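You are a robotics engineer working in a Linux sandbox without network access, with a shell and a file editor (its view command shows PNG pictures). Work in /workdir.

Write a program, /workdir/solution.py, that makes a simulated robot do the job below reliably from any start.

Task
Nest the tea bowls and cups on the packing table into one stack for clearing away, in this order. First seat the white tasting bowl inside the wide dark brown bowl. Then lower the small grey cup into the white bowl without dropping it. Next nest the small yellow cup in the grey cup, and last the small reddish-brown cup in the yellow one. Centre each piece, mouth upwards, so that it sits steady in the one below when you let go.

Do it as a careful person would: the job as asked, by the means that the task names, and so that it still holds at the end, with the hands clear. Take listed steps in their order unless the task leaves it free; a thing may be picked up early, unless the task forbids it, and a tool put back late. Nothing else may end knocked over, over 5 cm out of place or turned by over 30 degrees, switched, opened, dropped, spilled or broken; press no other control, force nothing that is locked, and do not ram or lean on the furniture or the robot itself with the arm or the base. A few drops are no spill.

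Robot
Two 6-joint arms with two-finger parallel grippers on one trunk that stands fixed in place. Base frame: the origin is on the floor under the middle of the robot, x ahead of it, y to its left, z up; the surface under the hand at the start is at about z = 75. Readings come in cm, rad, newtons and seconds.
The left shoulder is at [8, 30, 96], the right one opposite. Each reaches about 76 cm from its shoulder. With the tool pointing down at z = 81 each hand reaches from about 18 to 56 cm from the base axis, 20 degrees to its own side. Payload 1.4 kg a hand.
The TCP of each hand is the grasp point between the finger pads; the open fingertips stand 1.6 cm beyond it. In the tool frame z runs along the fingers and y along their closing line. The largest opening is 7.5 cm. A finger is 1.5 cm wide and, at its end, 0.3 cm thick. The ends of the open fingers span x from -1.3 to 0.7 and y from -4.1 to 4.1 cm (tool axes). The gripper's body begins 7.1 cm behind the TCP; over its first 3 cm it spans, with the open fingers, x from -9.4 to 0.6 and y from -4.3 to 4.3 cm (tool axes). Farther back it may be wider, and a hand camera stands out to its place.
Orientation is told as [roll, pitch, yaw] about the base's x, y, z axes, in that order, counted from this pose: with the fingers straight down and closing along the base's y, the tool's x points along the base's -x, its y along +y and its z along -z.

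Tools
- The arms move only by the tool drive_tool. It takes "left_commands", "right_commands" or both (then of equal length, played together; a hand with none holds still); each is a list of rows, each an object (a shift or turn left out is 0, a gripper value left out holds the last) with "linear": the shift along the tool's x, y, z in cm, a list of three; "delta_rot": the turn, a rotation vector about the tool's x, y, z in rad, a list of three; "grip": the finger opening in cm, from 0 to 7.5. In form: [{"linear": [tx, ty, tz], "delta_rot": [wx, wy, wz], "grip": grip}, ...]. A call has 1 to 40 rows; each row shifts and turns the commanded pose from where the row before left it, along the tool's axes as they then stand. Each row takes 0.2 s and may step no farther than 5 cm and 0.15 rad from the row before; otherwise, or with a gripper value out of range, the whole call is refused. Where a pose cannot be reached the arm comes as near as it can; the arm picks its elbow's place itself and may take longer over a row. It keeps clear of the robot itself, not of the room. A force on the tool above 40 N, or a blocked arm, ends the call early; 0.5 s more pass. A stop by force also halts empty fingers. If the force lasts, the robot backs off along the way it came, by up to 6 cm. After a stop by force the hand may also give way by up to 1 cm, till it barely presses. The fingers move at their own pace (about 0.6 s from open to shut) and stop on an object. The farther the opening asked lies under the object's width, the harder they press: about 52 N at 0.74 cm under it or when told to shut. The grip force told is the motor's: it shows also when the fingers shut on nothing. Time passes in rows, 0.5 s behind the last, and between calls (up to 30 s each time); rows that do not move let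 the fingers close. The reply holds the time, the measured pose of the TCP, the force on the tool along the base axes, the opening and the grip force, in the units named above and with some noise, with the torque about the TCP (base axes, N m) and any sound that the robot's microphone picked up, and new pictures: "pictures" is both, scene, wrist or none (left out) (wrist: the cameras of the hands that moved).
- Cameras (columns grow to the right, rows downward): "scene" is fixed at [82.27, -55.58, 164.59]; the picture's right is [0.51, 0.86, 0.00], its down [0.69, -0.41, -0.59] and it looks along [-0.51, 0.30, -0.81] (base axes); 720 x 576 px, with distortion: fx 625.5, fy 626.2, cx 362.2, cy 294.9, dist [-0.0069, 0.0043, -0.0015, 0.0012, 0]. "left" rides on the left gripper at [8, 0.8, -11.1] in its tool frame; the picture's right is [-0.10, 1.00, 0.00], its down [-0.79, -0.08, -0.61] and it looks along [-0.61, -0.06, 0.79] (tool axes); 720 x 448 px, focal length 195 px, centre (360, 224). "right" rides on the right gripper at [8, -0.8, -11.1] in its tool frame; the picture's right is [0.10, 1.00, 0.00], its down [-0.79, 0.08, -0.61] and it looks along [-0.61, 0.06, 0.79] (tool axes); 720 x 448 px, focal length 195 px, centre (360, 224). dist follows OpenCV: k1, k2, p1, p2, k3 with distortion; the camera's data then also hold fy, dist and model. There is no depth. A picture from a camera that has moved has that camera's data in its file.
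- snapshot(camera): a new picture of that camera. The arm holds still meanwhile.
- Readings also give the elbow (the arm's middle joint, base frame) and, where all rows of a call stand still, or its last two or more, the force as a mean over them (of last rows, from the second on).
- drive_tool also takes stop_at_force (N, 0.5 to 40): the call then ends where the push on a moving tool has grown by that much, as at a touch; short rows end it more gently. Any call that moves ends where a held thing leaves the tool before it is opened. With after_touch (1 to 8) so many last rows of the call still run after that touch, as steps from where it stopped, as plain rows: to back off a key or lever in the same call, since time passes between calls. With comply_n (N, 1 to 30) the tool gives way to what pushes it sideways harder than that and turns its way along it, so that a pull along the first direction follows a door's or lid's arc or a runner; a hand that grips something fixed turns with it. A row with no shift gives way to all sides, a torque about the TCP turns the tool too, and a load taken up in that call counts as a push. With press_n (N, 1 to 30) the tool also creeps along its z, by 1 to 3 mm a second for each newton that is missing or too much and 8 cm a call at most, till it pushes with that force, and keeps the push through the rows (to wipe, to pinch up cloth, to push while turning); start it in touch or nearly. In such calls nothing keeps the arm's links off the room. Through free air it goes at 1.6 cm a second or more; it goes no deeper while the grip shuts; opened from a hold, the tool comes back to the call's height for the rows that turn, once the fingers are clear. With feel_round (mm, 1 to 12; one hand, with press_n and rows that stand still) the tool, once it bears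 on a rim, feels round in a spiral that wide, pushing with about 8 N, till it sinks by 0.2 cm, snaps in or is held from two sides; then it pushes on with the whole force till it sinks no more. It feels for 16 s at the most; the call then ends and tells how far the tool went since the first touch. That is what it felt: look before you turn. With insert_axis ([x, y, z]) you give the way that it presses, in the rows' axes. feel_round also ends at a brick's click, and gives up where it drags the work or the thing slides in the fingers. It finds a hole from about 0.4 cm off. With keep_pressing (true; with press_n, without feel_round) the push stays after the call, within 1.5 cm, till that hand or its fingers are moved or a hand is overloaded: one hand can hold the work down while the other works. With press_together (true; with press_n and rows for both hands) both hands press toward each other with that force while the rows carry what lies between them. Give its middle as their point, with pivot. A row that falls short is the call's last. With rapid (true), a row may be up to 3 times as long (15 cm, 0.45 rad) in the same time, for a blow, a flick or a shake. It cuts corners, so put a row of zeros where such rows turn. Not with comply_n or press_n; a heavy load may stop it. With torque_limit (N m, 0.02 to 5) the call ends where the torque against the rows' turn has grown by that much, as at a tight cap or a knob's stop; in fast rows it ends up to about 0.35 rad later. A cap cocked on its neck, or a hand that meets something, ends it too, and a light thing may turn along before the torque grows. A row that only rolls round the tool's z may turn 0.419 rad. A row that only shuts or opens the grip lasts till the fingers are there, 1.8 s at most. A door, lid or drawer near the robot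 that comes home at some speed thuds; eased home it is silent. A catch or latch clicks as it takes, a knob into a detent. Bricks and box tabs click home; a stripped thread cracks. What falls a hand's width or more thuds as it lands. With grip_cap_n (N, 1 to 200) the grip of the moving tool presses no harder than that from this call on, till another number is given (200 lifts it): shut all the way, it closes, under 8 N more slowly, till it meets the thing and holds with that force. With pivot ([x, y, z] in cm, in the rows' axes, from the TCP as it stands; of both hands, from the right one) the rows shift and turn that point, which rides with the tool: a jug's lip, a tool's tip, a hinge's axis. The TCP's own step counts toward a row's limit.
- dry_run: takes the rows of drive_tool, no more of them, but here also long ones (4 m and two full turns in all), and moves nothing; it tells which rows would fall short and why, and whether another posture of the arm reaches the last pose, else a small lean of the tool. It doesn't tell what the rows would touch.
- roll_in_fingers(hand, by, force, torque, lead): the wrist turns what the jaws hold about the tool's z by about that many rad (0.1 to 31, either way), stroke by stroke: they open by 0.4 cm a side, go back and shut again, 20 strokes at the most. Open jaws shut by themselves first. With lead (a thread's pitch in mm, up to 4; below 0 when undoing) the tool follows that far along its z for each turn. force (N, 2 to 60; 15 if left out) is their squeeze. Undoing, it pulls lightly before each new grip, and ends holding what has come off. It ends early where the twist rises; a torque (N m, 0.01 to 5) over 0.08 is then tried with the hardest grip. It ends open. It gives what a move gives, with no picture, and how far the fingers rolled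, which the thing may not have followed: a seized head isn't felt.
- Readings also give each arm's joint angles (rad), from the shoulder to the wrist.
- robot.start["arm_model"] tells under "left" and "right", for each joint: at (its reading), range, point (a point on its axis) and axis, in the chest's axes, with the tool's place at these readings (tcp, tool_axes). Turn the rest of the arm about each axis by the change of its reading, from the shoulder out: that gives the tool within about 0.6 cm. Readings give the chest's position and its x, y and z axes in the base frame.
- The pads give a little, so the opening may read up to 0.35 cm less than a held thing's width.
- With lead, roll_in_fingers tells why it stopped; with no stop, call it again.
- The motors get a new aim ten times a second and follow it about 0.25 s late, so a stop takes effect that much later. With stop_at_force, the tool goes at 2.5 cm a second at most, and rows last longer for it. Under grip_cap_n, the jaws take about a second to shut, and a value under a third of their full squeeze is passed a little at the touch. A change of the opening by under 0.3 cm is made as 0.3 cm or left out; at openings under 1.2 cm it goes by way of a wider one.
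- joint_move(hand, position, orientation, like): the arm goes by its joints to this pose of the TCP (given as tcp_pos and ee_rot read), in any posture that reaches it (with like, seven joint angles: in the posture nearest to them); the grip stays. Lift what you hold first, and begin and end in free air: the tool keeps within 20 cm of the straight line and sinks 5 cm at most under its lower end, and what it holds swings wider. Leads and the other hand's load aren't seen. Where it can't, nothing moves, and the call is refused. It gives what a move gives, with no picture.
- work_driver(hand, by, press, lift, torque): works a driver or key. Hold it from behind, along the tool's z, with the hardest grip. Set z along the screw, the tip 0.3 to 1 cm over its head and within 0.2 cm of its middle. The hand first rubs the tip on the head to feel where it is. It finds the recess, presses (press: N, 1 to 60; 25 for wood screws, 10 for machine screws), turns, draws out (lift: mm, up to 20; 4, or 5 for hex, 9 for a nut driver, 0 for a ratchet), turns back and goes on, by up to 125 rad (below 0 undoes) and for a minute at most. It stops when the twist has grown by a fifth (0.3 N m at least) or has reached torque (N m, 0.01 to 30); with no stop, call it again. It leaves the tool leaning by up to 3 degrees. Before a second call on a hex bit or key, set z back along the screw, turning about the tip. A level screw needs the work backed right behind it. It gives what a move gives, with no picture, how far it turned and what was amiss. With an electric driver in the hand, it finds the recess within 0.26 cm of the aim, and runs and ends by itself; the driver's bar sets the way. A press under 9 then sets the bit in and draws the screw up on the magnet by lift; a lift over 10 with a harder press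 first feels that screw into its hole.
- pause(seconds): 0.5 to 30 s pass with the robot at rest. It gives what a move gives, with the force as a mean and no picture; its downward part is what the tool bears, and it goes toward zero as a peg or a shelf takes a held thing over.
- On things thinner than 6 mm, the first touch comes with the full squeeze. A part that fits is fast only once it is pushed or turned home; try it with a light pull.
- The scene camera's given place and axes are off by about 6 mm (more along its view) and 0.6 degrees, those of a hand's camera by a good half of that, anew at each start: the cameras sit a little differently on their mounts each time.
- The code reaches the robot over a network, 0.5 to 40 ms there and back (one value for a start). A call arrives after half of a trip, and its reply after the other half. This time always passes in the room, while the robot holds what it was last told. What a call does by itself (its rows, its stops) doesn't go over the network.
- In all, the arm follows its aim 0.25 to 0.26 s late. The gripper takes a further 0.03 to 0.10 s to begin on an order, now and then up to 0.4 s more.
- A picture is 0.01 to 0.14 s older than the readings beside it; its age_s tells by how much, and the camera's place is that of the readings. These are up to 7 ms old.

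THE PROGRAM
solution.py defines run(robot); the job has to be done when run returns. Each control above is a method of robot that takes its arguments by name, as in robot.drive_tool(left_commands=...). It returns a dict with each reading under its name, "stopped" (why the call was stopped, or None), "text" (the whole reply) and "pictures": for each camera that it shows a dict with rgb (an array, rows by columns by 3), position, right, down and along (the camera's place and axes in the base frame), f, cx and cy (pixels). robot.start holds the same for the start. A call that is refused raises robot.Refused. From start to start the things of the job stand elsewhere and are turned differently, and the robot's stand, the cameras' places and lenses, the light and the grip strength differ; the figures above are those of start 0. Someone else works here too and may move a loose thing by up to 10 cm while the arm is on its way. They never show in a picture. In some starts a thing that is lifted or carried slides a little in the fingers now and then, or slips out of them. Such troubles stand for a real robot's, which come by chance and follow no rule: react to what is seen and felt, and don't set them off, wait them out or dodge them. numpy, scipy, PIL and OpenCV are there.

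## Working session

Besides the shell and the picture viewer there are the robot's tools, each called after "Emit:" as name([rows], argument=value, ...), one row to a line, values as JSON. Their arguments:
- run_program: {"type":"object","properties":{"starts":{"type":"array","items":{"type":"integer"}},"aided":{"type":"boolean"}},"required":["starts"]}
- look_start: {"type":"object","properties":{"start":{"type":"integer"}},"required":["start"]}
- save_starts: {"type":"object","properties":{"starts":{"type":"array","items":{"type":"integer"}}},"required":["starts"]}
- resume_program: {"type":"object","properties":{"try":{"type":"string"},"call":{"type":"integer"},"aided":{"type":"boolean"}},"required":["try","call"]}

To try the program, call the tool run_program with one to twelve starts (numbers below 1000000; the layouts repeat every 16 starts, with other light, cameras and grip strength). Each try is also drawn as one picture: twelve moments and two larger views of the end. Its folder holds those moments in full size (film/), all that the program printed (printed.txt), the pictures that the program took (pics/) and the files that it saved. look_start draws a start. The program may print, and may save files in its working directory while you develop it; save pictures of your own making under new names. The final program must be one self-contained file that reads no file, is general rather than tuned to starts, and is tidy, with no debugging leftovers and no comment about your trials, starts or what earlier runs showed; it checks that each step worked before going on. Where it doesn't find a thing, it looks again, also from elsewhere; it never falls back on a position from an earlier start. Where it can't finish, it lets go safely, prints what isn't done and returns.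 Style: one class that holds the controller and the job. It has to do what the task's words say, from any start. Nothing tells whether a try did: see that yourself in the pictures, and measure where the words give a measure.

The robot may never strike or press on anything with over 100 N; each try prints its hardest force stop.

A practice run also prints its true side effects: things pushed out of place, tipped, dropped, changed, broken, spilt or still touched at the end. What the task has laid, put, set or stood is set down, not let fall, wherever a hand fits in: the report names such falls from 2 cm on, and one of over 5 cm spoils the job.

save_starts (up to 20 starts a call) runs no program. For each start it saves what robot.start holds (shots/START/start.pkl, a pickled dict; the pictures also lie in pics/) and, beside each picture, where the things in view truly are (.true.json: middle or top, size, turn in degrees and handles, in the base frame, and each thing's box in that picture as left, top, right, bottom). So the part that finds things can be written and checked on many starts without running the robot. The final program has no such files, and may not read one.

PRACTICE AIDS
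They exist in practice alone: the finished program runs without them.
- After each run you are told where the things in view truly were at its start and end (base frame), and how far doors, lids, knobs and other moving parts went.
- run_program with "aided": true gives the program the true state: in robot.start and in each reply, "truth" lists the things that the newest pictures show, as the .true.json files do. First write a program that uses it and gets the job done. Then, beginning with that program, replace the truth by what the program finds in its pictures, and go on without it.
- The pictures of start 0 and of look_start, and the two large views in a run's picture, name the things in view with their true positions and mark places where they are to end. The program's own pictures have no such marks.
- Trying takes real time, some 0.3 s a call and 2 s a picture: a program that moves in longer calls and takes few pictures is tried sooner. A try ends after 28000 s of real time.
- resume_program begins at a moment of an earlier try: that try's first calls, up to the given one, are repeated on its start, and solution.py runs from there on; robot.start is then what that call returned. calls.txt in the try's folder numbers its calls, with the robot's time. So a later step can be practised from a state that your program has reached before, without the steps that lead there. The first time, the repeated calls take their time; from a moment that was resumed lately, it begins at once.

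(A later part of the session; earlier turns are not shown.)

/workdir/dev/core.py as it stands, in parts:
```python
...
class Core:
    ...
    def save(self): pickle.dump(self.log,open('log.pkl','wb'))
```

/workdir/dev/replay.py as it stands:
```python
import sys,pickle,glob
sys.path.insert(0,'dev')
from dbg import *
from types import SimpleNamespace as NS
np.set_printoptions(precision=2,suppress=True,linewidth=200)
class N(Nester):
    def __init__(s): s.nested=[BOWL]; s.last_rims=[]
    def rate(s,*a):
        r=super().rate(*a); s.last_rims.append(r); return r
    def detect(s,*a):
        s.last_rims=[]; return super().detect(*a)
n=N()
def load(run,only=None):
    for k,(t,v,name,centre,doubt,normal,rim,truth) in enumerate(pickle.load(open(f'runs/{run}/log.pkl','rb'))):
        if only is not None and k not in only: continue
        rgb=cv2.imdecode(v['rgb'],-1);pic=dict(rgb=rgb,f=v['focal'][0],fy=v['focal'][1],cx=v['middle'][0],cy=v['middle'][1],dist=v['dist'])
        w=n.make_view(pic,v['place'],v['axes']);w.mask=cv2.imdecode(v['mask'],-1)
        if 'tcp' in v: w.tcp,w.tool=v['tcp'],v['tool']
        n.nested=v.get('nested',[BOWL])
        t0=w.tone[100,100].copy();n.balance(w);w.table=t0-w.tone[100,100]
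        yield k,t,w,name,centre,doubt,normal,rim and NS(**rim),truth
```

Emit:
run_program(starts=[1604,1608,1611,1612,1614,1601,1602,1605,1606,1607,1609,1610], aided=false)

```text
start 1604: the program ran to its end; ended at 199 s after 96 calls; force stops 0; side effects: none; picture: runs/020_start1604/film.png
truly, at the start (base frame, cm): tasting bowl middle [38.2, -14.4, 77.3], turned 26.0 degrees; slop bowl middle [39.0, -38.8, 78.1], turned -3.0 degrees; tea cup middle [58.8, -25.6, 76.7], turned 90.0 degrees; tea cup middle [39.7, -55.8, 76.7], turned 152.0 degrees; tea cup middle [55.5, -49.5, 76.7], turned -55.0 degrees; display turntable plug middle [37.0, 44.0, 85.0], turned 90.0 degrees; display turntable cord middle [40.6, 39.8, 76.6]; turntable plate middle [53.5, 32.0, 79.0], turned to -0.0 degrees (shut 0.0, open 360.0); teapot lid middle [52.5, -22.0, 81.0], turned 122.0 degrees; display turntable middle [54.8, 32.0, 76.7], turned 90.0 degrees; teapot middle [51.9, -22.7, 77.8], turned 52.0 degrees; tea cloth middle [41.9, 6.4, 75.1], its own corners [[48.0, -5.8, 75.1], [51.4, 15.6, 75.1], [36.4, 18.2, 75.1], [33.0, -3.2, 75.2]], 100% lying open; tea jar middle [56.7, -36.3, 78.3], turned 90.0 degrees; kettle base plug middle [37.0, 66.0, 85.0], turned 90.0 degrees; teapot lid middle [60.2, -15.9, 81.2], turned 162.0 degrees; teapot middle [59.2, -16.0, 77.9], turned 3.0 degrees
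truly, at the end (base frame, cm): tasting bowl middle [39.1, -38.9, 77.9], turned -13.0 degrees; slop bowl middle [39.0, -38.8, 78.1], turned -3.0 degrees; tea cup middle [39.3, -38.8, 77.8], turned 71.0 degrees; tea cup middle [39.3, -38.9, 79.8], turned 174.0 degrees; tea cup middle [39.3, -38.8, 81.9], turned -49.0 degrees; display turntable plug middle [37.0, 44.0, 85.0], turned 90.0 degrees; teapot lid middle [52.5, -22.0, 81.0], turned 122.0 degrees; display turntable cord middle [40.6, 39.8, 76.6]; teapot middle [51.9, -22.7, 77.8], turned 51.0 degrees; tea jar middle [56.7, -36.3, 78.3], turned 90.0 degrees; turntable plate middle [53.5, 32.0, 79.0], turned to -0.0 degrees (shut 0.0, open 360.0); display turntable middle [54.8, 32.0, 76.7], turned 90.0 degrees; cork stopper middle [64.1, -38.3, 81.6], turned 90.0 degrees; teapot lid middle [60.2, -15.9, 81.2], turned 162.0 degrees; teapot middle [59.2, -16.0, 77.9], turned 3.0 degrees; tea cloth middle [41.9, 6.4, 75.1], its own corners [[48.0, -5.8, 75.1], [51.4, 15.6, 75.1], [36.4, 18.2, 75.1], [33.0, -3.2, 75.2]], 100% lying open
truly, parts that move: turntable plate turns from 0 (shut) to 360 (open) degrees: -0 at the start, -0 to -0 on the way, -0 at the end; ink pad lid turns from 0 (shut) to 180 (open) degrees: 180 at the start, 180 to 180 on the way, 180 at the end; dial turns from 0 (shut) to 355 (open) degrees: 0 at the start, 0 to 0 on the way, 0 at the end
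The white bowl is 0.1 cm off centre, -0.1 cm above its seat and tilted by 0 degrees.
The grey cup is 0.2 cm off centre, -0.1 cm above its seat and tilted by 1 degrees.
The yellow cup is 0.1 cm off centre, +0.1 cm above its seat and tilted by 2 degrees.
The reddish-brown cup is 0.2 cm off centre, +0.2 cm above its seat and tilted by 1 degrees.
The stack is complete.

start 1608: the program ran to its end; ended at 202 s after 96 calls; force stops 0; side effects: none; picture: runs/020_start1608/film.png
truly, at the start (base frame, cm): tasting bowl middle [43.4, -6.6, 77.3], turned 170.0 degrees; slop bowl middle [47.7, -37.1, 78.1], turned -87.0 degrees; tea cup middle [63.8, -20.6, 76.7], turned 90.0 degrees; tea cup middle [43.8, -50.5, 76.7], turned -140.0 degrees; tea cup middle [61.3, -44.9, 76.7], turned -176.0 degrees; display turntable plug middle [42.0, 49.0, 85.0], turned 90.0 degrees; display turntable cord middle [45.6, 44.7, 76.6]; turntable plate middle [58.5, 37.0, 79.0], turned to -0.0 degrees (shut 0.0, open 360.0); tea cloth middle [46.9, 11.3, 75.1], its own corners [[53.0, -0.9, 75.1], [56.4, 20.6, 75.1], [41.4, 23.2, 75.1], [38.0, 1.8, 75.2]], 100% lying open; display turntable middle [59.8, 37.0, 76.7], turned 90.0 degrees; rubber stamp middle [47.0, -65.0, 78.9], turned 90.0 degrees; tea jar middle [61.7, -31.3, 78.3], turned 90.0 degrees; teapot lid middle [57.5, -17.0, 81.0], turned 122.0 degrees
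truly, at the end (base frame, cm): tasting bowl middle [47.8, -37.2, 77.9], turned 128.0 degrees; slop bowl middle [47.7, -37.1, 78.1], turned -87.0 degrees; tea cup middle [47.8, -37.4, 77.8], turned 73.0 degrees; tea cup middle [47.8, -37.4, 79.8], turned -122.0 degrees; tea cup middle [47.8, -37.4, 81.9], turned -170.0 degrees; display turntable plug middle [42.0, 49.0, 85.0], turned 90.0 degrees; teapot lid middle [57.5, -17.0, 81.0], turned 122.0 degrees; display turntable cord middle [45.6, 44.7, 76.6]; tea jar middle [61.7, -31.3, 78.3], turned 90.0 degrees; teapot middle [56.9, -17.7, 77.8], turned 51.0 degrees; turntable plate middle [58.5, 37.0, 79.0], turned to -0.0 degrees (shut 0.0, open 360.0); tea cloth middle [46.9, 11.3, 75.1], its own corners [[53.0, -0.9, 75.1], [56.4, 20.6, 75.1], [41.4, 23.2, 75.1], [38.0, 1.8, 75.2]], 100% lying open; cork stopper middle [69.1, -33.3, 81.6], turned 90.0 degrees; display turntable middle [59.8, 37.0, 76.7], turned 90.0 degrees; tea caddy middle [69.1, -33.3, 78.2], turned 90.0 degrees; rubber stamp middle [47.0, -65.0, 78.9], turned 90.0 degrees
truly, parts that move: turntable plate turns from 0 (shut) to 360 (open) degrees: -0 at the start, -0 to -0 on the way, -0 at the end; ink pad lid turns from 0 (shut) to 180 (open) degrees: 180 at the start, 180 to 180 on the way, 180 at the end; dial turns from 0 (shut) to 355 (open) degrees: 0 at the start, 0 to 0 on the way, 0 at the end
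The white bowl is 0.1 cm off centre, +0.0 cm above its seat and tilted by 0 degrees.
The grey cup is 0.1 cm off centre, -0.2 cm above its seat and tilted by 1 degrees.
The yellow cup is 0.0 cm off centre, +0.1 cm above its seat and tilted by 2 degrees.
The reddish-brown cup is 0.2 cm off centre, +0.3 cm above its seat and tilted by 1 degrees.
The stack is complete.

start 1611: the program ran to its end; ended at 206 s after 100 calls; force stops 0; side effects: none; picture: runs/020_start1611/film.png
truly, at the start (base frame, cm): tasting bowl middle [38.0, -7.1, 77.3], turned 113.0 degrees; slop bowl middle [40.1, -38.3, 78.1], turned 75.0 degrees; tea cup middle [58.8, -20.6, 76.7], turned 90.0 degrees; tea cup middle [46.4, -55.3, 76.7], turned -58.0 degrees; tea cup middle [55.2, -40.8, 76.7], turned -157.0 degrees; display turntable plug middle [37.0, 49.0, 85.0], turned 90.0 degrees; display turntable cord middle [40.6, 44.7, 76.6]; turntable plate middle [53.5, 37.0, 79.0], turned to -0.0 degrees (shut 0.0, open 360.0); tea cloth middle [41.9, 11.3, 75.1], its own corners [[48.0, -0.9, 75.1], [51.4, 20.6, 75.1], [36.4, 23.2, 75.1], [33.0, 1.8, 75.2]], 100% lying open; display turntable middle [54.8, 37.0, 76.7], turned 90.0 degrees; rubber stamp middle [42.0, -65.0, 78.9], turned 90.0 degrees; tea jar middle [56.7, -31.3, 78.3], turned 90.0 degrees; teapot lid middle [52.5, -17.0, 81.0], turned 122.0 degrees; teapot middle [51.9, -17.7, 77.8], turned 52.0 degrees; worn gift box lid middle [60.7, 5.2, 82.0], turned 92.0 degrees; cork stopper middle [64.1, -33.3, 81.6], turned 90.0 degrees
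truly, at the end (base frame, cm): tasting bowl middle [40.4, -38.3, 77.9], turned 63.0 degrees; slop bowl middle [40.1, -38.3, 78.1], turned 75.0 degrees; tea cup middle [40.5, -38.3, 77.8], turned 66.0 degrees; tea cup middle [40.6, -38.3, 79.8], turned -40.0 degrees; tea cup middle [40.6, -38.3, 81.8], turned -159.0 degrees; display turntable plug middle [37.0, 49.0, 85.0], turned 90.0 degrees; teapot lid middle [52.5, -17.0, 81.0], turned 122.0 degrees; tea jar middle [56.7, -31.3, 78.3], turned 90.0 degrees; teapot middle [51.9, -17.7, 77.8], turned 52.0 degrees; turntable plate middle [53.5, 37.0, 79.0], turned to -0.0 degrees (shut 0.0, open 360.0); cork stopper middle [64.1, -33.3, 81.6], turned 90.0 degrees; tea cloth middle [41.9, 11.3, 75.1], its own corners [[48.0, -0.9, 75.1], [51.4, 20.6, 75.1], [36.4, 23.2, 75.1], [33.0, 1.8, 75.2]], 100% lying open; display turntable middle [54.8, 37.0, 76.7], turned 90.0 degrees; tea caddy middle [64.1, -33.3, 78.2], turned 90.0 degrees; clay teapot lid middle [66.9, -26.3, 80.7], turned 90.0 degrees; teapot lid middle [60.2, -11.0, 81.2], turned 162.0 degrees
truly, parts that move: turntable plate turns from 0 (shut) to 360 (open) degrees: -0 at the start, -0 to -0 on the way, -0 at the end; ink pad lid turns from 0 (shut) to 180 (open) degrees: 180 at the start, 180 to 180 on the way, 180 at the end; dial turns from 0 (shut) to 355 (open) degrees: 0 at the start, 0 to 0 on the way, 0 at the end
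The white bowl is 0.2 cm off centre, -0.0 cm above its seat and tilted by 0 degrees.
The grey cup is 0.1 cm off centre, -0.1 cm above its seat and tilted by 1 degrees.
The yellow cup is 0.1 cm off centre, +0.1 cm above its seat and tilted by 3 degrees.
The reddish-brown cup is 0.1 cm off centre, +0.1 cm above its seat and tilted by 1 degrees.
The stack is complete.

start 1612: the program ran to its end; ended at 244 s after 134 calls; force stops 0; side effects: none; picture: runs/020_start1612/film.png
truly, at the start (base frame, cm): tasting bowl middle [39.2, -13.9, 77.3], turned 95.0 degrees; slop bowl middle [38.6, -42.5, 78.1], turned 159.0 degrees; tea cup middle [58.8, -25.6, 76.7], turned 90.0 degrees; tea cup middle [40.1, -56.4, 76.7], turned -2.0 degrees; tea cup middle [55.9, -48.1, 76.7], turned 68.0 degrees; display turntable plug middle [37.0, 44.0, 85.0], turned 90.0 degrees; display turntable cord middle [40.6, 39.8, 76.6]; turntable plate middle [53.5, 32.0, 79.0], turned to -0.0 degrees (shut 0.0, open 360.0); display turntable middle [54.8, 32.0, 76.7], turned 90.0 degrees; teapot lid middle [52.5, -22.0, 81.0], turned 122.0 degrees; teapot middle [51.9, -22.7, 77.8], turned 52.0 degrees; tea cloth middle [41.9, 6.4, 75.1], its own corners [[48.0, -5.8, 75.1], [51.4, 15.6, 75.1], [36.4, 18.2, 75.1], [33.0, -3.2, 75.2]], 100% lying open; tea jar middle [56.7, -36.3, 78.3], turned 90.0 degrees; kettle base plug middle [37.0, 66.0, 85.0], turned 90.0 degrees; cork stopper middle [64.1, -38.3, 81.6], turned 90.0 degrees; teapot lid middle [60.2, -15.9, 81.2], turned 162.0 degrees
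truly, at the end (base frame, cm): tasting bowl middle [43.7, -44.9, 77.9], turned 45.0 degrees; slop bowl middle [43.3, -44.8, 78.1], turned 160.0 degrees; tea cup middle [43.6, -45.0, 77.8], turned 62.0 degrees; tea cup middle [43.7, -45.0, 79.8], turned 9.0 degrees; tea cup middle [43.5, -44.9, 81.8], turned 66.0 degrees; display turntable plug middle [37.0, 44.0, 85.0], turned 90.0 degrees; teapot lid middle [52.5, -22.0, 81.0], turned 122.0 degrees; display turntable cord middle [40.6, 39.8, 76.6]; teapot middle [51.9, -22.7, 77.8], turned 51.0 degrees; tea jar middle [56.7, -36.3, 78.3], turned 90.0 degrees; turntable plate middle [53.5, 32.0, 79.0], turned to -0.0 degrees (shut 0.0, open 360.0); display turntable middle [54.8, 32.0, 76.7], turned 90.0 degrees; cork stopper middle [64.1, -38.3, 81.6], turned 90.0 degrees; teapot lid middle [60.2, -15.9, 81.2], turned 162.0 degrees; teapot middle [59.2, -16.0, 77.9], turned 3.0 degrees; tea caddy middle [64.1, -38.3, 78.2], turned 90.0 degrees
truly, parts that move: turntable plate turns from 0 (shut) to 360 (open) degrees: -0 at the start, -0 to -0 on the way, -0 at the end; ink pad lid turns from 0 (shut) to 180 (open) degrees: 180 at the start, 180 to 180 on the way, 180 at the end; dial turns from 0 (shut) to 355 (open) degrees: 0 at the start, 0 to 0 on the way, 0 at the end
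The white bowl is 0.1 cm off centre, +0.0 cm above its seat and tilted by 1 degrees.
The grey cup is 0.4 cm off centre, -0.2 cm above its seat and tilted by 0 degrees.
The yellow cup is 0.3 cm off centre, +0.2 cm above its seat and tilted by 8 degrees.
The yellow cup is 0.1 cm off centre, +0.2 cm above its seat and tilted by 5 degrees.
The reddish-brown cup is 0.3 cm off centre, +0.1 cm above its seat and tilted by 1 degrees.
The stack is complete.

start 1614: the program ran to its end; ended at 186 s after 90 calls; force stops 0; side effects: none; picture: runs/020_start1614/film.png
truly, at the start (base frame, cm): tasting bowl middle [38.6, -24.3, 77.3], turned -96.0 degrees; slop bowl middle [44.2, -41.3, 78.1], turned -3.0 degrees; tea cup middle [58.8, -20.6, 76.7], turned 90.0 degrees; tea cup middle [38.3, -54.3, 76.7], turned -82.0 degrees; tea cup middle [56.6, -43.7, 76.7], turned 12.0 degrees; display turntable plug middle [37.0, 49.0, 85.0], turned 90.0 degrees; display turntable cord middle [40.6, 44.8, 76.6]; turntable plate middle [53.5, 37.0, 79.0], turned to -0.0 degrees (shut 0.0, open 360.0); tea cloth middle [41.9, 11.4, 75.1], its own corners [[48.0, -0.8, 75.1], [51.4, 20.6, 75.1], [36.4, 23.2, 75.1], [33.0, 1.8, 75.2]], 100% lying open; display turntable middle [54.8, 37.0, 76.7], turned 90.0 degrees; teapot lid middle [52.5, -17.0, 81.0], turned 122.0 degrees; teapot middle [51.9, -17.7, 77.8], turned 52.0 degrees; tea jar middle [56.7, -31.3, 78.3], turned 90.0 degrees; turntable key middle [63.0, 37.0, 77.5], slid to -0.0 (shut 0.0, open 0.2); cork stopper middle [64.1, -33.3, 81.6], turned 90.0 degrees; teapot lid middle [60.2, -10.9, 81.2], turned 162.0 degrees
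truly, at the end (base frame, cm): tasting bowl middle [44.4, -41.4, 77.9], turned -123.0 degrees; slop bowl middle [44.2, -41.3, 78.1], turned -3.0 degrees; tea cup middle [44.6, -41.4, 77.8], turned 63.0 degrees; tea cup middle [44.5, -41.4, 79.8], turned -61.0 degrees; tea cup middle [44.6, -41.4, 81.8], turned 11.0 degrees; display turntable plug middle [37.0, 49.0, 85.0], turned 90.0 degrees; teapot lid middle [52.4, -17.0, 81.0], turned 121.0 degrees; display turntable cord middle [40.6, 44.8, 76.6]; tea jar middle [56.7, -31.3, 78.3], turned 90.0 degrees; teapot middle [51.8, -17.7, 77.8], turned 51.0 degrees; turntable plate middle [53.5, 37.0, 79.0], turned to -0.0 degrees (shut 0.0, open 360.0); tea cloth middle [41.9, 11.4, 75.1], its own corners [[48.0, -0.8, 75.1], [51.4, 20.6, 75.1], [36.4, 23.2, 75.1], [33.0, 1.8, 75.2]], 100% lying open; cork stopper middle [64.1, -33.3, 81.6], turned 90.0 degrees; display turntable middle [54.8, 37.0, 76.7], turned 90.0 degrees; tea caddy middle [64.1, -33.3, 78.2], turned 90.0 degrees; clay teapot lid middle [66.9, -26.2, 80.7], turned 90.0 degrees
truly, parts that move: turntable plate turns from 0 (shut) to 360 (open) degrees: -0 at the start, -0 to -0 on the way, -0 at the end; turntable key slides from 0 (shut) to 2 (open) mm: -0 at the start, -0 to -0 on the way, -0 at the end; ink pad lid turns from 0 (shut) to 180 (open) degrees: 180 at the start, 180 to 180 on the way, 180 at the end; dial turns from 0 (shut) to 355 (open) degrees: 0 at the start, 0 to 0 on the way, 0 at the end
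The white bowl is 0.1 cm off centre, -0.1 cm above its seat and tilted by 0 degrees.
The grey cup is 0.2 cm off centre, -0.1 cm above its seat and tilted by 1 degrees.
The yellow cup is 0.0 cm off centre, -0.0 cm above its seat and tilted by 1 degrees.
The reddish-brown cup is 0.1 cm off centre, +0.2 cm above its seat and tilted by 1 degrees.
The stack is complete.

start 1601: the program ran to its end; ended at 189 s after 94 calls; force stops 0; side effects: none; picture: runs/020_start1601/film.png
truly, at the start (base frame, cm): tasting bowl middle [38.4, -18.1, 77.3], turned -172.0 degrees; slop bowl middle [41.3, -37.4, 78.1], turned -178.0 degrees; tea cup middle [58.8, -20.6, 76.7], turned 90.0 degrees; tea cup middle [42.6, -50.4, 76.7], turned -175.0 degrees; tea cup middle [55.8, -46.8, 76.7], turned -178.0 degrees; display turntable plug middle [37.0, 49.0, 85.0], turned 90.0 degrees; display turntable cord middle [40.6, 44.8, 76.6]; turntable plate middle [53.5, 37.0, 79.0], turned to -0.0 degrees (shut 0.0, open 360.0); tea cloth middle [41.9, 11.4, 75.1], its own corners [[48.0, -0.8, 75.1], [51.4, 20.6, 75.1], [36.4, 23.2, 75.1], [33.0, 1.8, 75.2]], 100% lying open; display turntable middle [54.8, 37.0, 76.7], turned 90.0 degrees; teapot lid middle [52.5, -17.0, 81.0], turned 122.0 degrees; tea jar middle [56.7, -31.3, 78.3], turned 90.0 degrees; teapot middle [51.9, -17.7, 77.8], turned 52.0 degrees; turntable key middle [63.0, 37.0, 77.5], slid to -0.0 (shut 0.0, open 0.2); rubber stamp middle [42.0, -65.0, 78.9], turned 90.0 degrees; worn gift box lid middle [60.7, 5.3, 82.0], turned 92.0 degrees
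truly, at the end (base frame, cm): tasting bowl middle [41.4, -37.5, 77.9], turned 155.0 degrees; slop bowl middle [41.3, -37.4, 78.1], turned -178.0 degrees; tea cup middle [41.6, -37.6, 77.8], turned 67.0 degrees; tea cup middle [41.6, -37.6, 79.8], turned -156.0 degrees; tea cup middle [41.6, -37.7, 81.9], turned -171.0 degrees; display turntable plug middle [37.0, 49.0, 85.0], turned 90.0 degrees; teapot lid middle [52.5, -17.0, 81.0], turned 122.0 degrees; display turntable cord middle [40.6, 44.8, 76.6]; tea jar middle [56.7, -31.3, 78.3], turned 90.0 degrees; teapot middle [51.9, -17.7, 77.8], turned 51.0 degrees; turntable plate middle [53.5, 37.0, 79.0], turned to -0.0 degrees (shut 0.0, open 360.0); tea cloth middle [41.9, 11.4, 75.1], its own corners [[48.0, -0.8, 75.1], [51.4, 20.6, 75.1], [36.4, 23.2, 75.1], [33.0, 1.8, 75.2]], 100% lying open; cork stopper middle [64.1, -33.3, 81.6], turned 90.0 degrees; display turntable middle [54.8, 37.0, 76.7], turned 90.0 degrees; tea caddy middle [64.1, -33.3, 78.2], turned 90.0 degrees; clay teapot lid middle [66.9, -26.2, 80.7], turned 90.0 degrees
truly, parts that move: turntable plate turns from 0 (shut) to 360 (open) degrees: -0 at the start, -0 to -0 on the way, -0 at the end; turntable key slides from 0 (shut) to 2 (open) mm: -0 at the start, -0 to -0 on the way, -0 at the end; ink pad lid turns from 0 (shut) to 180 (open) degrees: 180 at the start, 180 to 180 on the way, 180 at the end; dial turns from 0 (shut) to 355 (open) degrees: 0 at the start, 0 to 0 on the way, 0 at the end
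The white bowl is 0.1 cm off centre, -0.1 cm above its seat and tilted by 1 degrees.
The grey cup is 0.4 cm off centre, -0.1 cm above its seat and tilted by 2 degrees.
The yellow cup is 0.0 cm off centre, +0.1 cm above its seat and tilted by 3 degrees.
The reddish-brown cup is 0.1 cm off centre, +0.2 cm above its seat and tilted by 2 degrees.
The stack is complete.

start 1602: the program ran to its end; ended at 214 s after 105 calls; force stops 0; side effects: none; picture: runs/020_start1602/film.png
truly, at the start (base frame, cm): tasting bowl middle [39.0, -15.0, 77.3], turned 90.0 degrees; slop bowl middle [40.0, -36.0, 78.1], turned -156.0 degrees; tea cup middle [58.8, -20.6, 76.7], turned 90.0 degrees; tea cup middle [38.4, -52.8, 76.7], turned 106.0 degrees; tea cup middle [57.1, -46.3, 76.7], turned 29.0 degrees; display turntable plug middle [37.0, 49.0, 85.0], turned 90.0 degrees; display turntable cord middle [40.6, 44.8, 76.6]; turntable plate middle [53.5, 37.0, 79.0], turned to -0.0 degrees (shut 0.0, open 360.0); tea cloth middle [41.9, 11.4, 75.1], its own corners [[48.0, -0.8, 75.1], [51.4, 20.6, 75.1], [36.4, 23.2, 75.1], [33.0, 1.8, 75.2]], 100% lying open; display turntable middle [54.8, 37.0, 76.7], turned 90.0 degrees; teapot lid middle [52.5, -17.0, 81.0], turned 122.0 degrees; teapot middle [51.9, -17.7, 77.8], turned 52.0 degrees; tea jar middle [56.7, -31.3, 78.3], turned 90.0 degrees; cork stopper middle [64.1, -33.3, 81.6], turned 90.0 degrees; rubber stamp middle [42.0, -65.0, 78.9], turned 90.0 degrees; worn gift box lid middle [60.7, 5.3, 82.0], turned 92.0 degrees
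truly, at the end (base frame, cm): tasting bowl middle [40.4, -36.2, 77.9], turned 58.0 degrees; slop bowl middle [40.0, -36.0, 78.1], turned -156.0 degrees; tea cup middle [40.4, -36.3, 77.8], turned 70.0 degrees; tea cup middle [40.5, -36.3, 79.7], turned 130.0 degrees; tea cup middle [40.4, -36.4, 81.7], turned 36.0 degrees; display turntable plug middle [37.0, 49.0, 85.0], turned 90.0 degrees; teapot lid middle [52.5, -17.0, 81.0], turned 122.0 degrees; tea jar middle [56.7, -31.3, 78.3], turned 90.0 degrees; teapot middle [51.9, -17.7, 77.8], turned 52.0 degrees; turntable plate middle [53.5, 37.0, 79.0], turned to -0.0 degrees (shut 0.0, open 360.0); tea cloth middle [41.9, 11.4, 75.1], its own corners [[48.0, -0.8, 75.1], [51.4, 20.6, 75.1], [36.4, 23.2, 75.1], [33.0, 1.8, 75.2]], 100% lying open; cork stopper middle [64.1, -33.3, 81.6], turned 90.0 degrees; display turntable middle [54.8, 37.0, 76.7], turned 90.0 degrees; tea caddy middle [64.1, -33.3, 78.2], turned 90.0 degrees; clay teapot lid middle [66.9, -26.2, 80.7], turned 90.0 degrees; teapot lid middle [60.2, -10.9, 81.2], turned 162.0 degrees
truly, parts that move: turntable plate turns from 0 (shut) to 360 (open) degrees: -0 at the start, -0 to -0 on the way, -0 at the end; ink pad lid turns from 0 (shut) to 180 (open) degrees: 180 at the start, 180 to 180 on the way, 180 at the end; dial turns from 0 (shut) to 355 (open) degrees: 0 at the start, 0 to 0 on the way, 0 at the end
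The white bowl is 0.2 cm off centre, +0.1 cm above its seat and tilted by 1 degrees.
The grey cup is 0.4 cm off centre, -0.2 cm above its seat and tilted by 1 degrees.
The yellow cup is 0.0 cm off centre, -0.0 cm above its seat and tilted by 3 degrees.
The reddish-brown cup is 0.1 cm off centre, +0.1 cm above its seat and tilted by 1 degrees.
The stack is complete.

start 1605: the program ran to its end; ended at 195 s after 97 calls; force stops 0; side effects: none; picture: runs/020_start1605/film.png
truly, at the start (base frame, cm): tasting bowl middle [38.0, -17.4, 77.3], turned 177.0 degrees; slop bowl middle [40.1, -34.2, 78.1], turned -178.0 degrees; tea cup middle [58.8, -20.6, 76.7], turned 90.0 degrees; tea cup middle [40.4, -51.3, 76.7], turned -65.0 degrees; tea cup middle [52.7, -45.7, 76.7], turned -159.0 degrees; display turntable plug middle [37.0, 49.0, 85.0], turned 90.0 degrees; display turntable cord middle [40.6, 44.8, 76.6]; turntable plate middle [53.5, 37.0, 79.0], turned to -0.0 degrees (shut 0.0, open 360.0); tea cloth middle [41.9, 11.4, 75.1], its own corners [[48.0, -0.8, 75.1], [51.4, 20.6, 75.1], [36.4, 23.2, 75.1], [33.0, 1.8, 75.2]], 100% lying open; display turntable middle [54.8, 37.0, 76.7], turned 90.0 degrees; teapot lid middle [52.5, -17.0, 81.0], turned 122.0 degrees; teapot middle [51.9, -17.7, 77.8], turned 52.0 degrees; tea jar middle [56.7, -31.3, 78.3], turned 90.0 degrees; turntable key middle [63.0, 37.0, 77.5], slid to -0.0 (shut 0.0, open 0.2); cork stopper middle [64.1, -33.3, 81.6], turned 90.0 degrees; teapot lid middle [60.2, -10.9, 81.2], turned 162.0 degrees
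truly, at the end (base frame, cm): tasting bowl middle [40.4, -34.3, 77.9], turned 149.0 degrees; slop bowl middle [40.1, -34.2, 78.1], turned -178.0 degrees; tea cup middle [40.5, -34.4, 77.8], turned 75.0 degrees; tea cup middle [40.5, -34.3, 79.7], turned -43.0 degrees; tea cup middle [40.5, -34.4, 81.8], turned -148.0 degrees; display turntable plug middle [37.0, 49.0, 85.0], turned 90.0 degrees; display turntable cord middle [40.6, 44.8, 76.6]; teapot lid middle [52.5, -17.0, 81.0], turned 122.0 degrees; tea jar middle [56.7, -31.3, 78.3], turned 90.0 degrees; teapot middle [51.9, -17.7, 77.8], turned 51.0 degrees; turntable plate middle [53.5, 37.0, 79.0], turned to -0.0 degrees (shut 0.0, open 360.0); tea cloth middle [41.9, 11.4, 75.1], its own corners [[48.0, -0.8, 75.1], [51.4, 20.6, 75.1], [36.4, 23.2, 75.1], [33.0, 1.8, 75.2]], 100% lying open; display turntable middle [54.8, 37.0, 76.7], turned 90.0 degrees; cork stopper middle [64.1, -33.3, 81.6], turned 90.0 degrees; tea caddy middle [64.1, -33.3, 78.2], turned 90.0 degrees; clay teapot lid middle [66.9, -26.2, 80.7], turned 90.0 degrees
truly, parts that move: turntable plate turns from 0 (shut) to 360 (open) degrees: -0 at the start, -0 to -0 on the way, -0 at the end; turntable key slides from 0 (shut) to 2 (open) mm: -0 at the start, -0 to -0 on the way, -0 at the end; ink pad lid turns from 0 (shut) to 180 (open) degrees: 180 at the start, 180 to 180 on the way, 180 at the end
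The white bowl is 0.1 cm off centre, +0.1 cm above its seat and tilted by 0 degrees.
The grey cup is 0.3 cm off centre, -0.2 cm above its seat and tilted by 1 degrees.
The yellow cup is 0.1 cm off centre, +0.1 cm above its seat and tilted by 1 degrees.
The reddish-brown cup is 0.2 cm off centre, +0.1 cm above its seat and tilted by 1 degrees.
The stack is complete.

start 1606: the program ran to its end; ended at 221 s after 108 calls; force stops 0; side effects: none; picture: runs/020_start1606/film.png
truly, at the start (base frame, cm): tasting bowl middle [38.0, -14.4, 77.3], turned 76.0 degrees; slop bowl middle [38.9, -40.9, 78.1], turned 85.0 degrees; tea cup middle [58.8, -20.6, 76.7], turned 90.0 degrees; tea cup middle [44.3, -54.7, 76.7], turned 107.0 degrees; tea cup middle [56.4, -43.7, 76.7], turned -139.0 degrees; display turntable plug middle [37.0, 49.0, 85.0], turned 90.0 degrees; display turntable cord middle [40.6, 44.8, 76.6]; turntable plate middle [53.5, 37.0, 79.0], turned to -0.0 degrees (shut 0.0, open 360.0); tea cloth middle [41.9, 11.4, 75.1], its own corners [[48.0, -0.8, 75.1], [51.4, 20.6, 75.1], [36.4, 23.2, 75.1], [33.0, 1.8, 75.2]], 100% lying open; display turntable middle [54.8, 37.0, 76.7], turned 90.0 degrees; teapot lid middle [52.5, -17.0, 81.0], turned 122.0 degrees; tea jar middle [56.7, -31.3, 78.3], turned 90.0 degrees; teapot middle [51.9, -17.7, 77.8], turned 52.0 degrees; turntable key middle [63.0, 37.0, 77.5], slid to -0.0 (shut 0.0, open 0.2); cork stopper middle [64.1, -33.3, 81.6], turned 90.0 degrees; rubber stamp middle [42.0, -65.0, 78.9], turned 90.0 degrees
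truly, at the end (base frame, cm): tasting bowl middle [38.9, -41.0, 77.9], turned 29.0 degrees; slop bowl middle [38.9, -40.9, 78.1], turned 85.0 degrees; tea cup middle [38.7, -40.9, 77.8], turned 61.0 degrees; tea cup middle [38.7, -40.9, 79.7], turned 121.0 degrees; tea cup middle [38.7, -40.9, 81.7], turned -141.0 degrees; display turntable plug middle [37.0, 49.0, 85.0], turned 90.0 degrees; teapot lid middle [52.5, -17.0, 81.0], turned 122.0 degrees; display turntable cord middle [40.6, 44.8, 76.6]; tea jar middle [56.7, -31.3, 78.3], turned 90.0 degrees; teapot middle [51.9, -17.7, 77.8], turned 51.0 degrees; turntable plate middle [53.5, 37.0, 79.0], turned to -0.0 degrees (shut 0.0, open 360.0); tea cloth middle [41.9, 11.4, 75.1], its own corners [[48.0, -0.8, 75.1], [51.4, 20.6, 75.1], [36.4, 23.2, 75.1], [33.0, 1.8, 75.2]], 100% lying open; display turntable middle [54.8, 37.0, 76.7], turned 90.0 degrees; cork stopper middle [64.1, -33.3, 81.6], turned 90.0 degrees; tea caddy middle [64.1, -33.3, 78.2], turned 90.0 degrees; clay teapot lid middle [66.9, -26.2, 80.7], turned 90.0 degrees
truly, parts that move: turntable plate turns from 0 (shut) to 360 (open) degrees: -0 at the start, -0 to -0 on the way, -0 at the end; turntable key slides from 0 (shut) to 2 (open) mm: -0 at the start, -0 to -0 on the way, -0 at the end; ink pad lid turns from 0 (shut) to 180 (open) degrees: 180 at the start, 180 to 180 on the way, 180 at the end; dial turns from 0 (shut) to 355 (open) degrees: 0 at the start, 0 to 0 on the way, 0 at the end
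The white bowl is 0.1 cm off centre, -0.1 cm above its seat and tilted by 0 degrees.
The grey cup is 0.1 cm off centre, -0.1 cm above its seat and tilted by 1 degrees.
The yellow cup is 0.0 cm off centre, -0.0 cm above its seat and tilted by 2 degrees.
The reddish-brown cup is 0.2 cm off centre, +0.2 cm above its seat and tilted by 1 degrees.
The stack is complete.

start 1607: the program ran to its end; ended at 213 s after 104 calls; force stops 0; side effects: none; picture: runs/020_start1607/film.png
truly, at the start (base frame, cm): tasting bowl middle [38.9, -9.4, 77.3], turned -84.0 degrees; slop bowl middle [39.3, -37.2, 78.1], turned 45.0 degrees; tea cup middle [58.8, -20.6, 76.7], turned 90.0 degrees; tea cup middle [46.0, -54.1, 76.7], turned -169.0 degrees; tea cup middle [57.0, -43.7, 76.7], turned -100.0 degrees; display turntable plug middle [37.0, 49.0, 85.0], turned 90.0 degrees; display turntable cord middle [40.6, 44.8, 76.6]; turntable plate middle [53.5, 37.0, 79.0], turned to -0.0 degrees (shut 0.0, open 360.0); tea cloth middle [41.9, 11.4, 75.1], its own corners [[48.0, -0.8, 75.1], [51.4, 20.6, 75.1], [36.4, 23.2, 75.1], [33.0, 1.8, 75.2]], 100% lying open; display turntable middle [54.8, 37.0, 76.7], turned 90.0 degrees; teapot lid middle [52.5, -17.0, 81.0], turned 122.0 degrees; tea jar middle [56.7, -31.3, 78.3], turned 90.0 degrees; teapot middle [51.9, -17.7, 77.8], turned 52.0 degrees; rubber stamp middle [42.0, -65.0, 78.9], turned 90.0 degrees; cork stopper middle [64.1, -33.3, 81.6], turned 90.0 degrees; worn gift box lid middle [60.7, 5.3, 82.0], turned 92.0 degrees
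truly, at the end (base frame, cm): tasting bowl middle [39.3, -37.1, 77.9], turned -127.0 degrees; slop bowl middle [39.3, -37.2, 78.1], turned 45.0 degrees; tea cup middle [39.3, -37.1, 77.8], turned 71.0 degrees; tea cup middle [39.3, -37.1, 79.8], turned -151.0 degrees; tea cup middle [39.3, -37.1, 81.8], turned -97.0 degrees; display turntable plug middle [37.0, 49.0, 85.0], turned 90.0 degrees; teapot lid middle [52.5, -17.0, 81.0], turned 122.0 degrees; display turntable cord middle [40.6, 44.8, 76.6]; tea jar middle [56.7, -31.3, 78.3], turned 90.0 degrees; teapot middle [51.9, -17.7, 77.8], turned 51.0 degrees; turntable plate middle [53.5, 37.0, 79.0], turned to -0.0 degrees (shut 0.0, open 360.0); tea cloth middle [41.9, 11.4, 75.1], its own corners [[48.0, -0.8, 75.1], [51.4, 20.6, 75.1], [36.4, 23.2, 75.1], [33.0, 1.8, 75.2]], 100% lying open; cork stopper middle [64.1, -33.3, 81.6], turned 90.0 degrees; display turntable middle [54.8, 37.0, 76.7], turned 90.0 degrees; tea caddy middle [64.1, -33.3, 78.2], turned 90.0 degrees; clay teapot lid middle [66.9, -26.2, 80.7], turned 90.0 degrees
truly, parts that move: turntable plate turns from 0 (shut) to 360 (open) degrees: -0 at the start, -0 to -0 on the way, -0 at the end; ink pad lid turns from 0 (shut) to 180 (open) degrees: 180 at the start, 180 to 180 on the way, 180 at the end; dial turns from 0 (shut) to 355 (open) degrees: 0 at the start, 0 to 0 on the way, 0 at the end
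The white bowl is 0.2 cm off centre, -0.0 cm above its seat and tilted by 0 degrees.
The grey cup is 0.1 cm off centre, -0.1 cm above its seat and tilted by 1 degrees.
The yellow cup is 0.1 cm off centre, -0.0 cm above its seat and tilted by 3 degrees.
The reddish-brown cup is 0.2 cm off centre, +0.2 cm above its seat and tilted by 1 degrees.
The stack is complete.

start 1609: the program ran to its end; ended at 197 s after 95 calls; force stops 0; side effects: none; picture: runs/020_start1609/film.png
truly, at the start (base frame, cm): tasting bowl middle [38.4, -12.4, 77.3], turned 0.0 degrees; slop bowl middle [41.6, -39.7, 78.1], turned -1.0 degrees; tea cup middle [58.8, -20.6, 76.7], turned 90.0 degrees; tea cup middle [41.0, -54.5, 76.7], turned 53.0 degrees; tea cup middle [56.2, -45.1, 76.7], turned 13.0 degrees; display turntable plug middle [37.0, 49.0, 85.0], turned 90.0 degrees; display turntable cord middle [40.6, 44.8, 76.6]; turntable plate middle [53.5, 37.0, 79.0], turned to -0.0 degrees (shut 0.0, open 360.0); tea cloth middle [41.9, 11.4, 75.1], its own corners [[48.0, -0.8, 75.1], [51.4, 20.6, 75.1], [36.4, 23.2, 75.1], [33.0, 1.8, 75.2]], 100% lying open; display turntable middle [54.8, 37.0, 76.7], turned 90.0 degrees; teapot lid middle [52.5, -17.0, 81.0], turned 122.0 degrees; teapot middle [51.9, -17.7, 77.8], turned 52.0 degrees; tea jar middle [56.7, -31.3, 78.3], turned 90.0 degrees; turntable key middle [63.0, 37.0, 77.5], slid to -0.0 (shut 0.0, open 0.2); worn gift box lid middle [60.7, 5.3, 82.0], turned 92.0 degrees; cork stopper middle [64.1, -33.3, 81.6], turned 90.0 degrees
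truly, at the end (base frame, cm): tasting bowl middle [41.5, -39.8, 77.9], turned -43.0 degrees; slop bowl middle [41.6, -39.7, 78.1], turned -1.0 degrees; tea cup middle [41.4, -40.0, 77.8], turned 64.0 degrees; tea cup middle [41.5, -39.9, 79.8], turned 74.0 degrees; tea cup middle [41.4, -40.0, 81.7], turned 14.0 degrees; display turntable plug middle [37.0, 49.0, 85.0], turned 90.0 degrees; teapot lid middle [52.5, -17.0, 81.0], turned 122.0 degrees; tea jar middle [56.7, -31.3, 78.3], turned 90.0 degrees; teapot middle [51.9, -17.7, 77.8], turned 52.0 degrees; display turntable cord middle [40.6, 44.8, 76.6]; cork stopper middle [64.1, -33.3, 81.6], turned 90.0 degrees; turntable plate middle [53.5, 37.0, 79.0], turned to -0.0 degrees (shut 0.0, open 360.0); tea cloth middle [41.9, 11.4, 75.1], its own corners [[48.0, -0.8, 75.1], [51.4, 20.6, 75.1], [36.4, 23.2, 75.1], [33.0, 1.8, 75.2]], 100% lying open; tea caddy middle [64.1, -33.3, 78.2], turned 90.0 degrees; display turntable middle [54.8, 37.0, 76.7], turned 90.0 degrees; clay teapot lid middle [66.9, -26.2, 80.7], turned 90.0 degrees
truly, parts that move: turntable plate turns from 0 (shut) to 360 (open) degrees: -0 at the start, -0 to -0 on the way, -0 at the end; turntable key slides from 0 (shut) to 2 (open) mm: -0 at the start, -0 to -0 on the way, -0 at the end; ink pad lid turns from 0 (shut) to 180 (open) degrees: 180 at the start, 180 to 180 on the way, 180 at the end; dial turns from 0 (shut) to 355 (open) degrees: 0 at the start, 0 to 0 on the way, 0 at the end
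The white bowl is 0.1 cm off centre, -0.1 cm above its seat and tilted by 0 degrees.
The grey cup is 0.2 cm off centre, -0.1 cm above its seat and tilted by 1 degrees.
The yellow cup is 0.0 cm off centre, +0.1 cm above its seat and tilted by 2 degrees.
The reddish-brown cup is 0.1 cm off centre, +0.0 cm above its seat and tilted by 1 degrees.
The stack is complete.

start 1610: the program ran to its end; ended at 208 s after 104 calls; force stops 0; side effects: none; picture: runs/020_start1610/film.png
truly, at the start (base frame, cm): tasting bowl middle [39.0, -15.0, 77.3], turned 90.0 degrees; slop bowl middle [40.7, -36.3, 78.1], turned 83.0 degrees; tea cup middle [58.8, -20.6, 76.7], turned 90.0 degrees; tea cup middle [43.8, -52.3, 76.7], turned -25.0 degrees; tea cup middle [56.9, -42.4, 76.7], turned -27.0 degrees; display turntable plug middle [37.0, 49.0, 85.0], turned 90.0 degrees; display turntable cord middle [40.6, 44.8, 76.6]; turntable plate middle [53.5, 37.0, 79.0], turned to -0.0 degrees (shut 0.0, open 360.0); tea cloth middle [41.9, 11.4, 75.1], its own corners [[48.0, -0.8, 75.1], [51.4, 20.6, 75.1], [36.4, 23.2, 75.1], [33.0, 1.8, 75.2]], 100% lying open; display turntable middle [54.8, 37.0, 76.7], turned 90.0 degrees; teapot lid middle [52.5, -17.0, 81.0], turned 122.0 degrees; teapot middle [51.9, -17.7, 77.8], turned 52.0 degrees; tea jar middle [56.7, -31.3, 78.3], turned 90.0 degrees; worn gift box lid middle [60.7, 5.3, 82.0], turned 92.0 degrees; kettle base plug middle [37.0, 71.0, 85.0], turned 90.0 degrees; cork stopper middle [64.1, -33.3, 81.6], turned 90.0 degrees
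truly, at the end (base frame, cm): tasting bowl middle [41.0, -36.3, 77.9], turned 55.0 degrees; slop bowl middle [40.7, -36.3, 78.1], turned 83.0 degrees; tea cup middle [41.2, -36.2, 77.8], turned 69.0 degrees; tea cup middle [41.2, -36.2, 79.8], turned -4.0 degrees; tea cup middle [41.2, -36.3, 81.9], turned -23.0 degrees; display turntable plug middle [37.0, 49.0, 85.0], turned 90.0 degrees; teapot lid middle [52.5, -17.0, 81.0], turned 122.0 degrees; display turntable cord middle [40.6, 44.8, 76.6]; tea jar middle [56.7, -31.3, 78.3], turned 90.0 degrees; teapot middle [51.9, -17.7, 77.8], turned 52.0 degrees; turntable plate middle [53.5, 37.0, 79.0], turned to -0.0 degrees (shut 0.0, open 360.0); tea cloth middle [41.9, 11.4, 75.1], its own corners [[48.0, -0.8, 75.1], [51.4, 20.6, 75.1], [36.4, 23.2, 75.1], [33.0, 1.8, 75.2]], 100% lying open; cork stopper middle [64.1, -33.3, 81.6], turned 90.0 degrees; display turntable middle [54.8, 37.0, 76.7], turned 90.0 degrees; tea caddy middle [64.1, -33.3, 78.2], turned 90.0 degrees; teapot lid middle [60.2, -10.9, 81.2], turned 162.0 degrees
truly, parts that move: turntable plate turns from 0 (shut) to 360 (open) degrees: -0 at the start, -0 to -0 on the way, -0 at the end; ink pad lid turns from 0 (shut) to 180 (open) degrees: 180 at the start, 180 to 180 on the way, 180 at the end; dial turns from 0 (shut) to 355 (open) degrees: 0 at the start, 0 to 0 on the way, 0 at the end
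The white bowl is 0.1 cm off centre, +0.1 cm above its seat and tilted by 0 degrees.
The grey cup is 0.3 cm off centre, -0.2 cm above its seat and tilted by 1 degrees.
The yellow cup is 0.0 cm off centre, +0.1 cm above its seat and tilted by 4 degrees.
The reddish-brown cup is 0.2 cm off centre, +0.1 cm above its seat and tilted by 2 degrees.
The stack is complete.
```

View /workdir/runs/020_start1612/film.png

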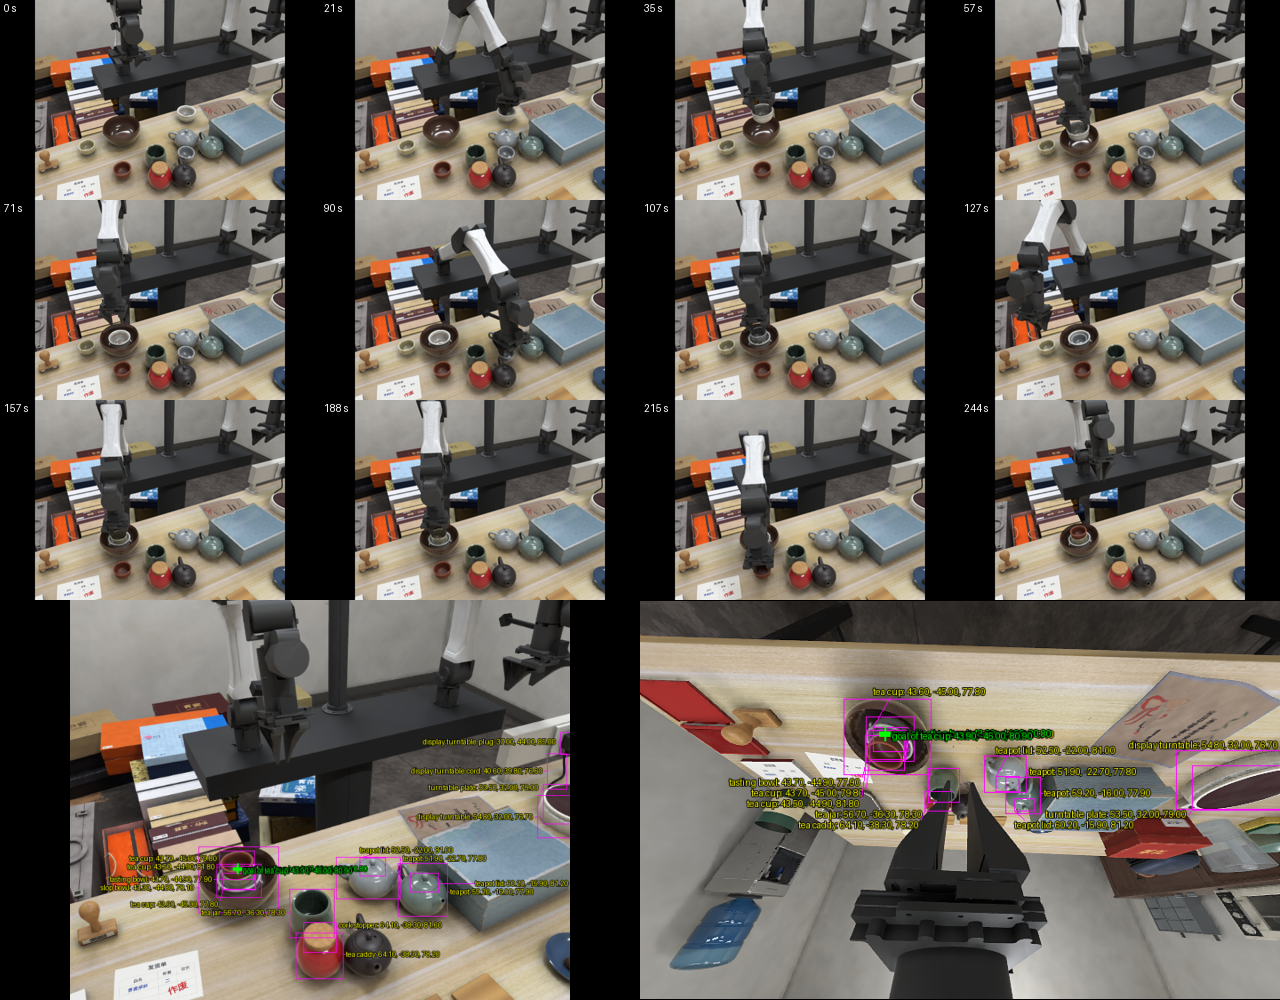

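```bash
cd /workdir; ls runs/020_start1612 runs/020_start1612/pics | head -90; cat dev/final.py; cat dev/show.py | head -40
```

```text
runs/020_start1612:
calls.txt
film
film.png
pics
printed.txt
solution.py

runs/020_start1612/pics:
000_left.json
000_left.png
000_right.json
000_right.png
000_scene.json
000_scene.png
003_right.json
003_right.png
005_right.json
005_right.png
007_right.json
007_right.png
010_right.json
010_right.png
012_right.json
012_right.png
020_right.json
020_right.png
022_right.json
022_right.png
025_right.json
025_right.png
028_right.json
028_right.png
031_right.json
031_right.png
033_right.json
033_right.png
036_right.json
036_right.png
048_right.json
048_right.png
049_right.json
049_right.png
050_scene.json
050_scene.png
052_right.json
052_right.png
055_right.json
055_right.png
057_right.json
057_right.png
065_right.json
065_right.png
067_right.json
067_right.png
070_right.json
070_right.png
083_right.json
083_right.png
085_right.json
085_right.png
088_right.json
088_right.png
090_right.json
090_right.png
096_right.json
096_right.png
099_right.json
099_right.png
111_right.json
111_right.png
114_right.json
114_right.png
116_right.json
116_right.png
122_right.json
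122_right.png
124_right.json
124_right.png
137_right.json
137_right.png
139_right.json
139_right.png
141_right.json
141_right.png
147_right.json
147_right.png
150_right.json
150_right.png
161_right.json
import sys,re,glob,numpy as np
for d in sorted(sum([glob.glob(f'runs/{a}*') for a in sys.argv[1:]],[])):
    L=[l for l in open(d+'/trace.txt') if l.startswith('SETDOWN')]
    print(d,*[re.sub(r'\s+',' ',l[8:].split(' F ')[0]) for l in L])
import sys
sys.path.insert(0,'dev')
from replay import *
ims=[]
for a in sys.argv[1:]:
    run,ks=a.split(':');ks=[int(k) for k in ks.split(',')]
    for k,t,w,name,centre,doubt,normal,old,truth in load(run,ks):
        if k not in ks: continue
        rim=n.detect(w,name,centre,doubt,normal)
        R=sorted(n.last_rims,key=lambda r:-r.rank)
        print(run,k,name,doubt)
        for r in R: print('   ',r.centre-centre,np.degrees(r.normal[:2]).round(1),f'm={r.match:.2f} q={r.quality:.2f} rank={r.rank:.2f} seen={r.seen:.2f} sur={r.surprise:.1f}')
        items=[(name,R[0]),(name,R[1] if doubt[0]>9 else NS(centre=centre,normal=normal))]
        ims.append(draw(n,w,items,f'{run} {k} {name}',k=5,size=(140,110)))
sheet(ims,'tmp/s.png')
```

```bash
cd /workdir; ls runs/020_start1612/film; sed -n 18,40p runs/020_start1612/calls.txt | cut -c1-160; python3 - <<'EOF'
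from PIL import Image
import glob
d='runs/020_start1612/pics/'
ims=[Image.open(d+f'{k}_right.png').crop((200,60,520,330)).resize((480,405)) for k in ('020','022','025','028','111','137')]
S=Image.new('RGB',(1440,810))
for i,im in enumerate(ims): S.paste(im,((i%3)*480,(i//3)*405))
S.save('tmp/s.png')
EOF
```

```text
00_0s.png
01_21s.png
02_35s.png
03_57s.png
04_71s.png
05_90s.png
06_107s.png
07_127s.png
08_157s.png
09_188s.png
10_215s.png
11_244s.png
18 42.0 s drive_tool
19 42.0 s snapshot
20 44.9 s drive_tool
21 46.4 s drive_tool
22 46.4 s snapshot
23 50.1 s drive_tool
24 50.1 s snapshot
25 53.4 s drive_tool
26 53.4 s snapshot
27 56.7 s drive_tool
28 56.7 s snapshot
29 60.2 s drive_tool
30 61.1 s drive_tool
31 62.0 s drive_tool
32 62.9 s drive_tool
33 63.8 s drive_tool
34 64.7 s drive_tool
35 65.8 s drive_tool
36 68.8 s drive_tool
37 70.3 s drive_tool
38 70.3 s snapshot
39 70.5 s snapshot
40 70.8 s snapshot
```

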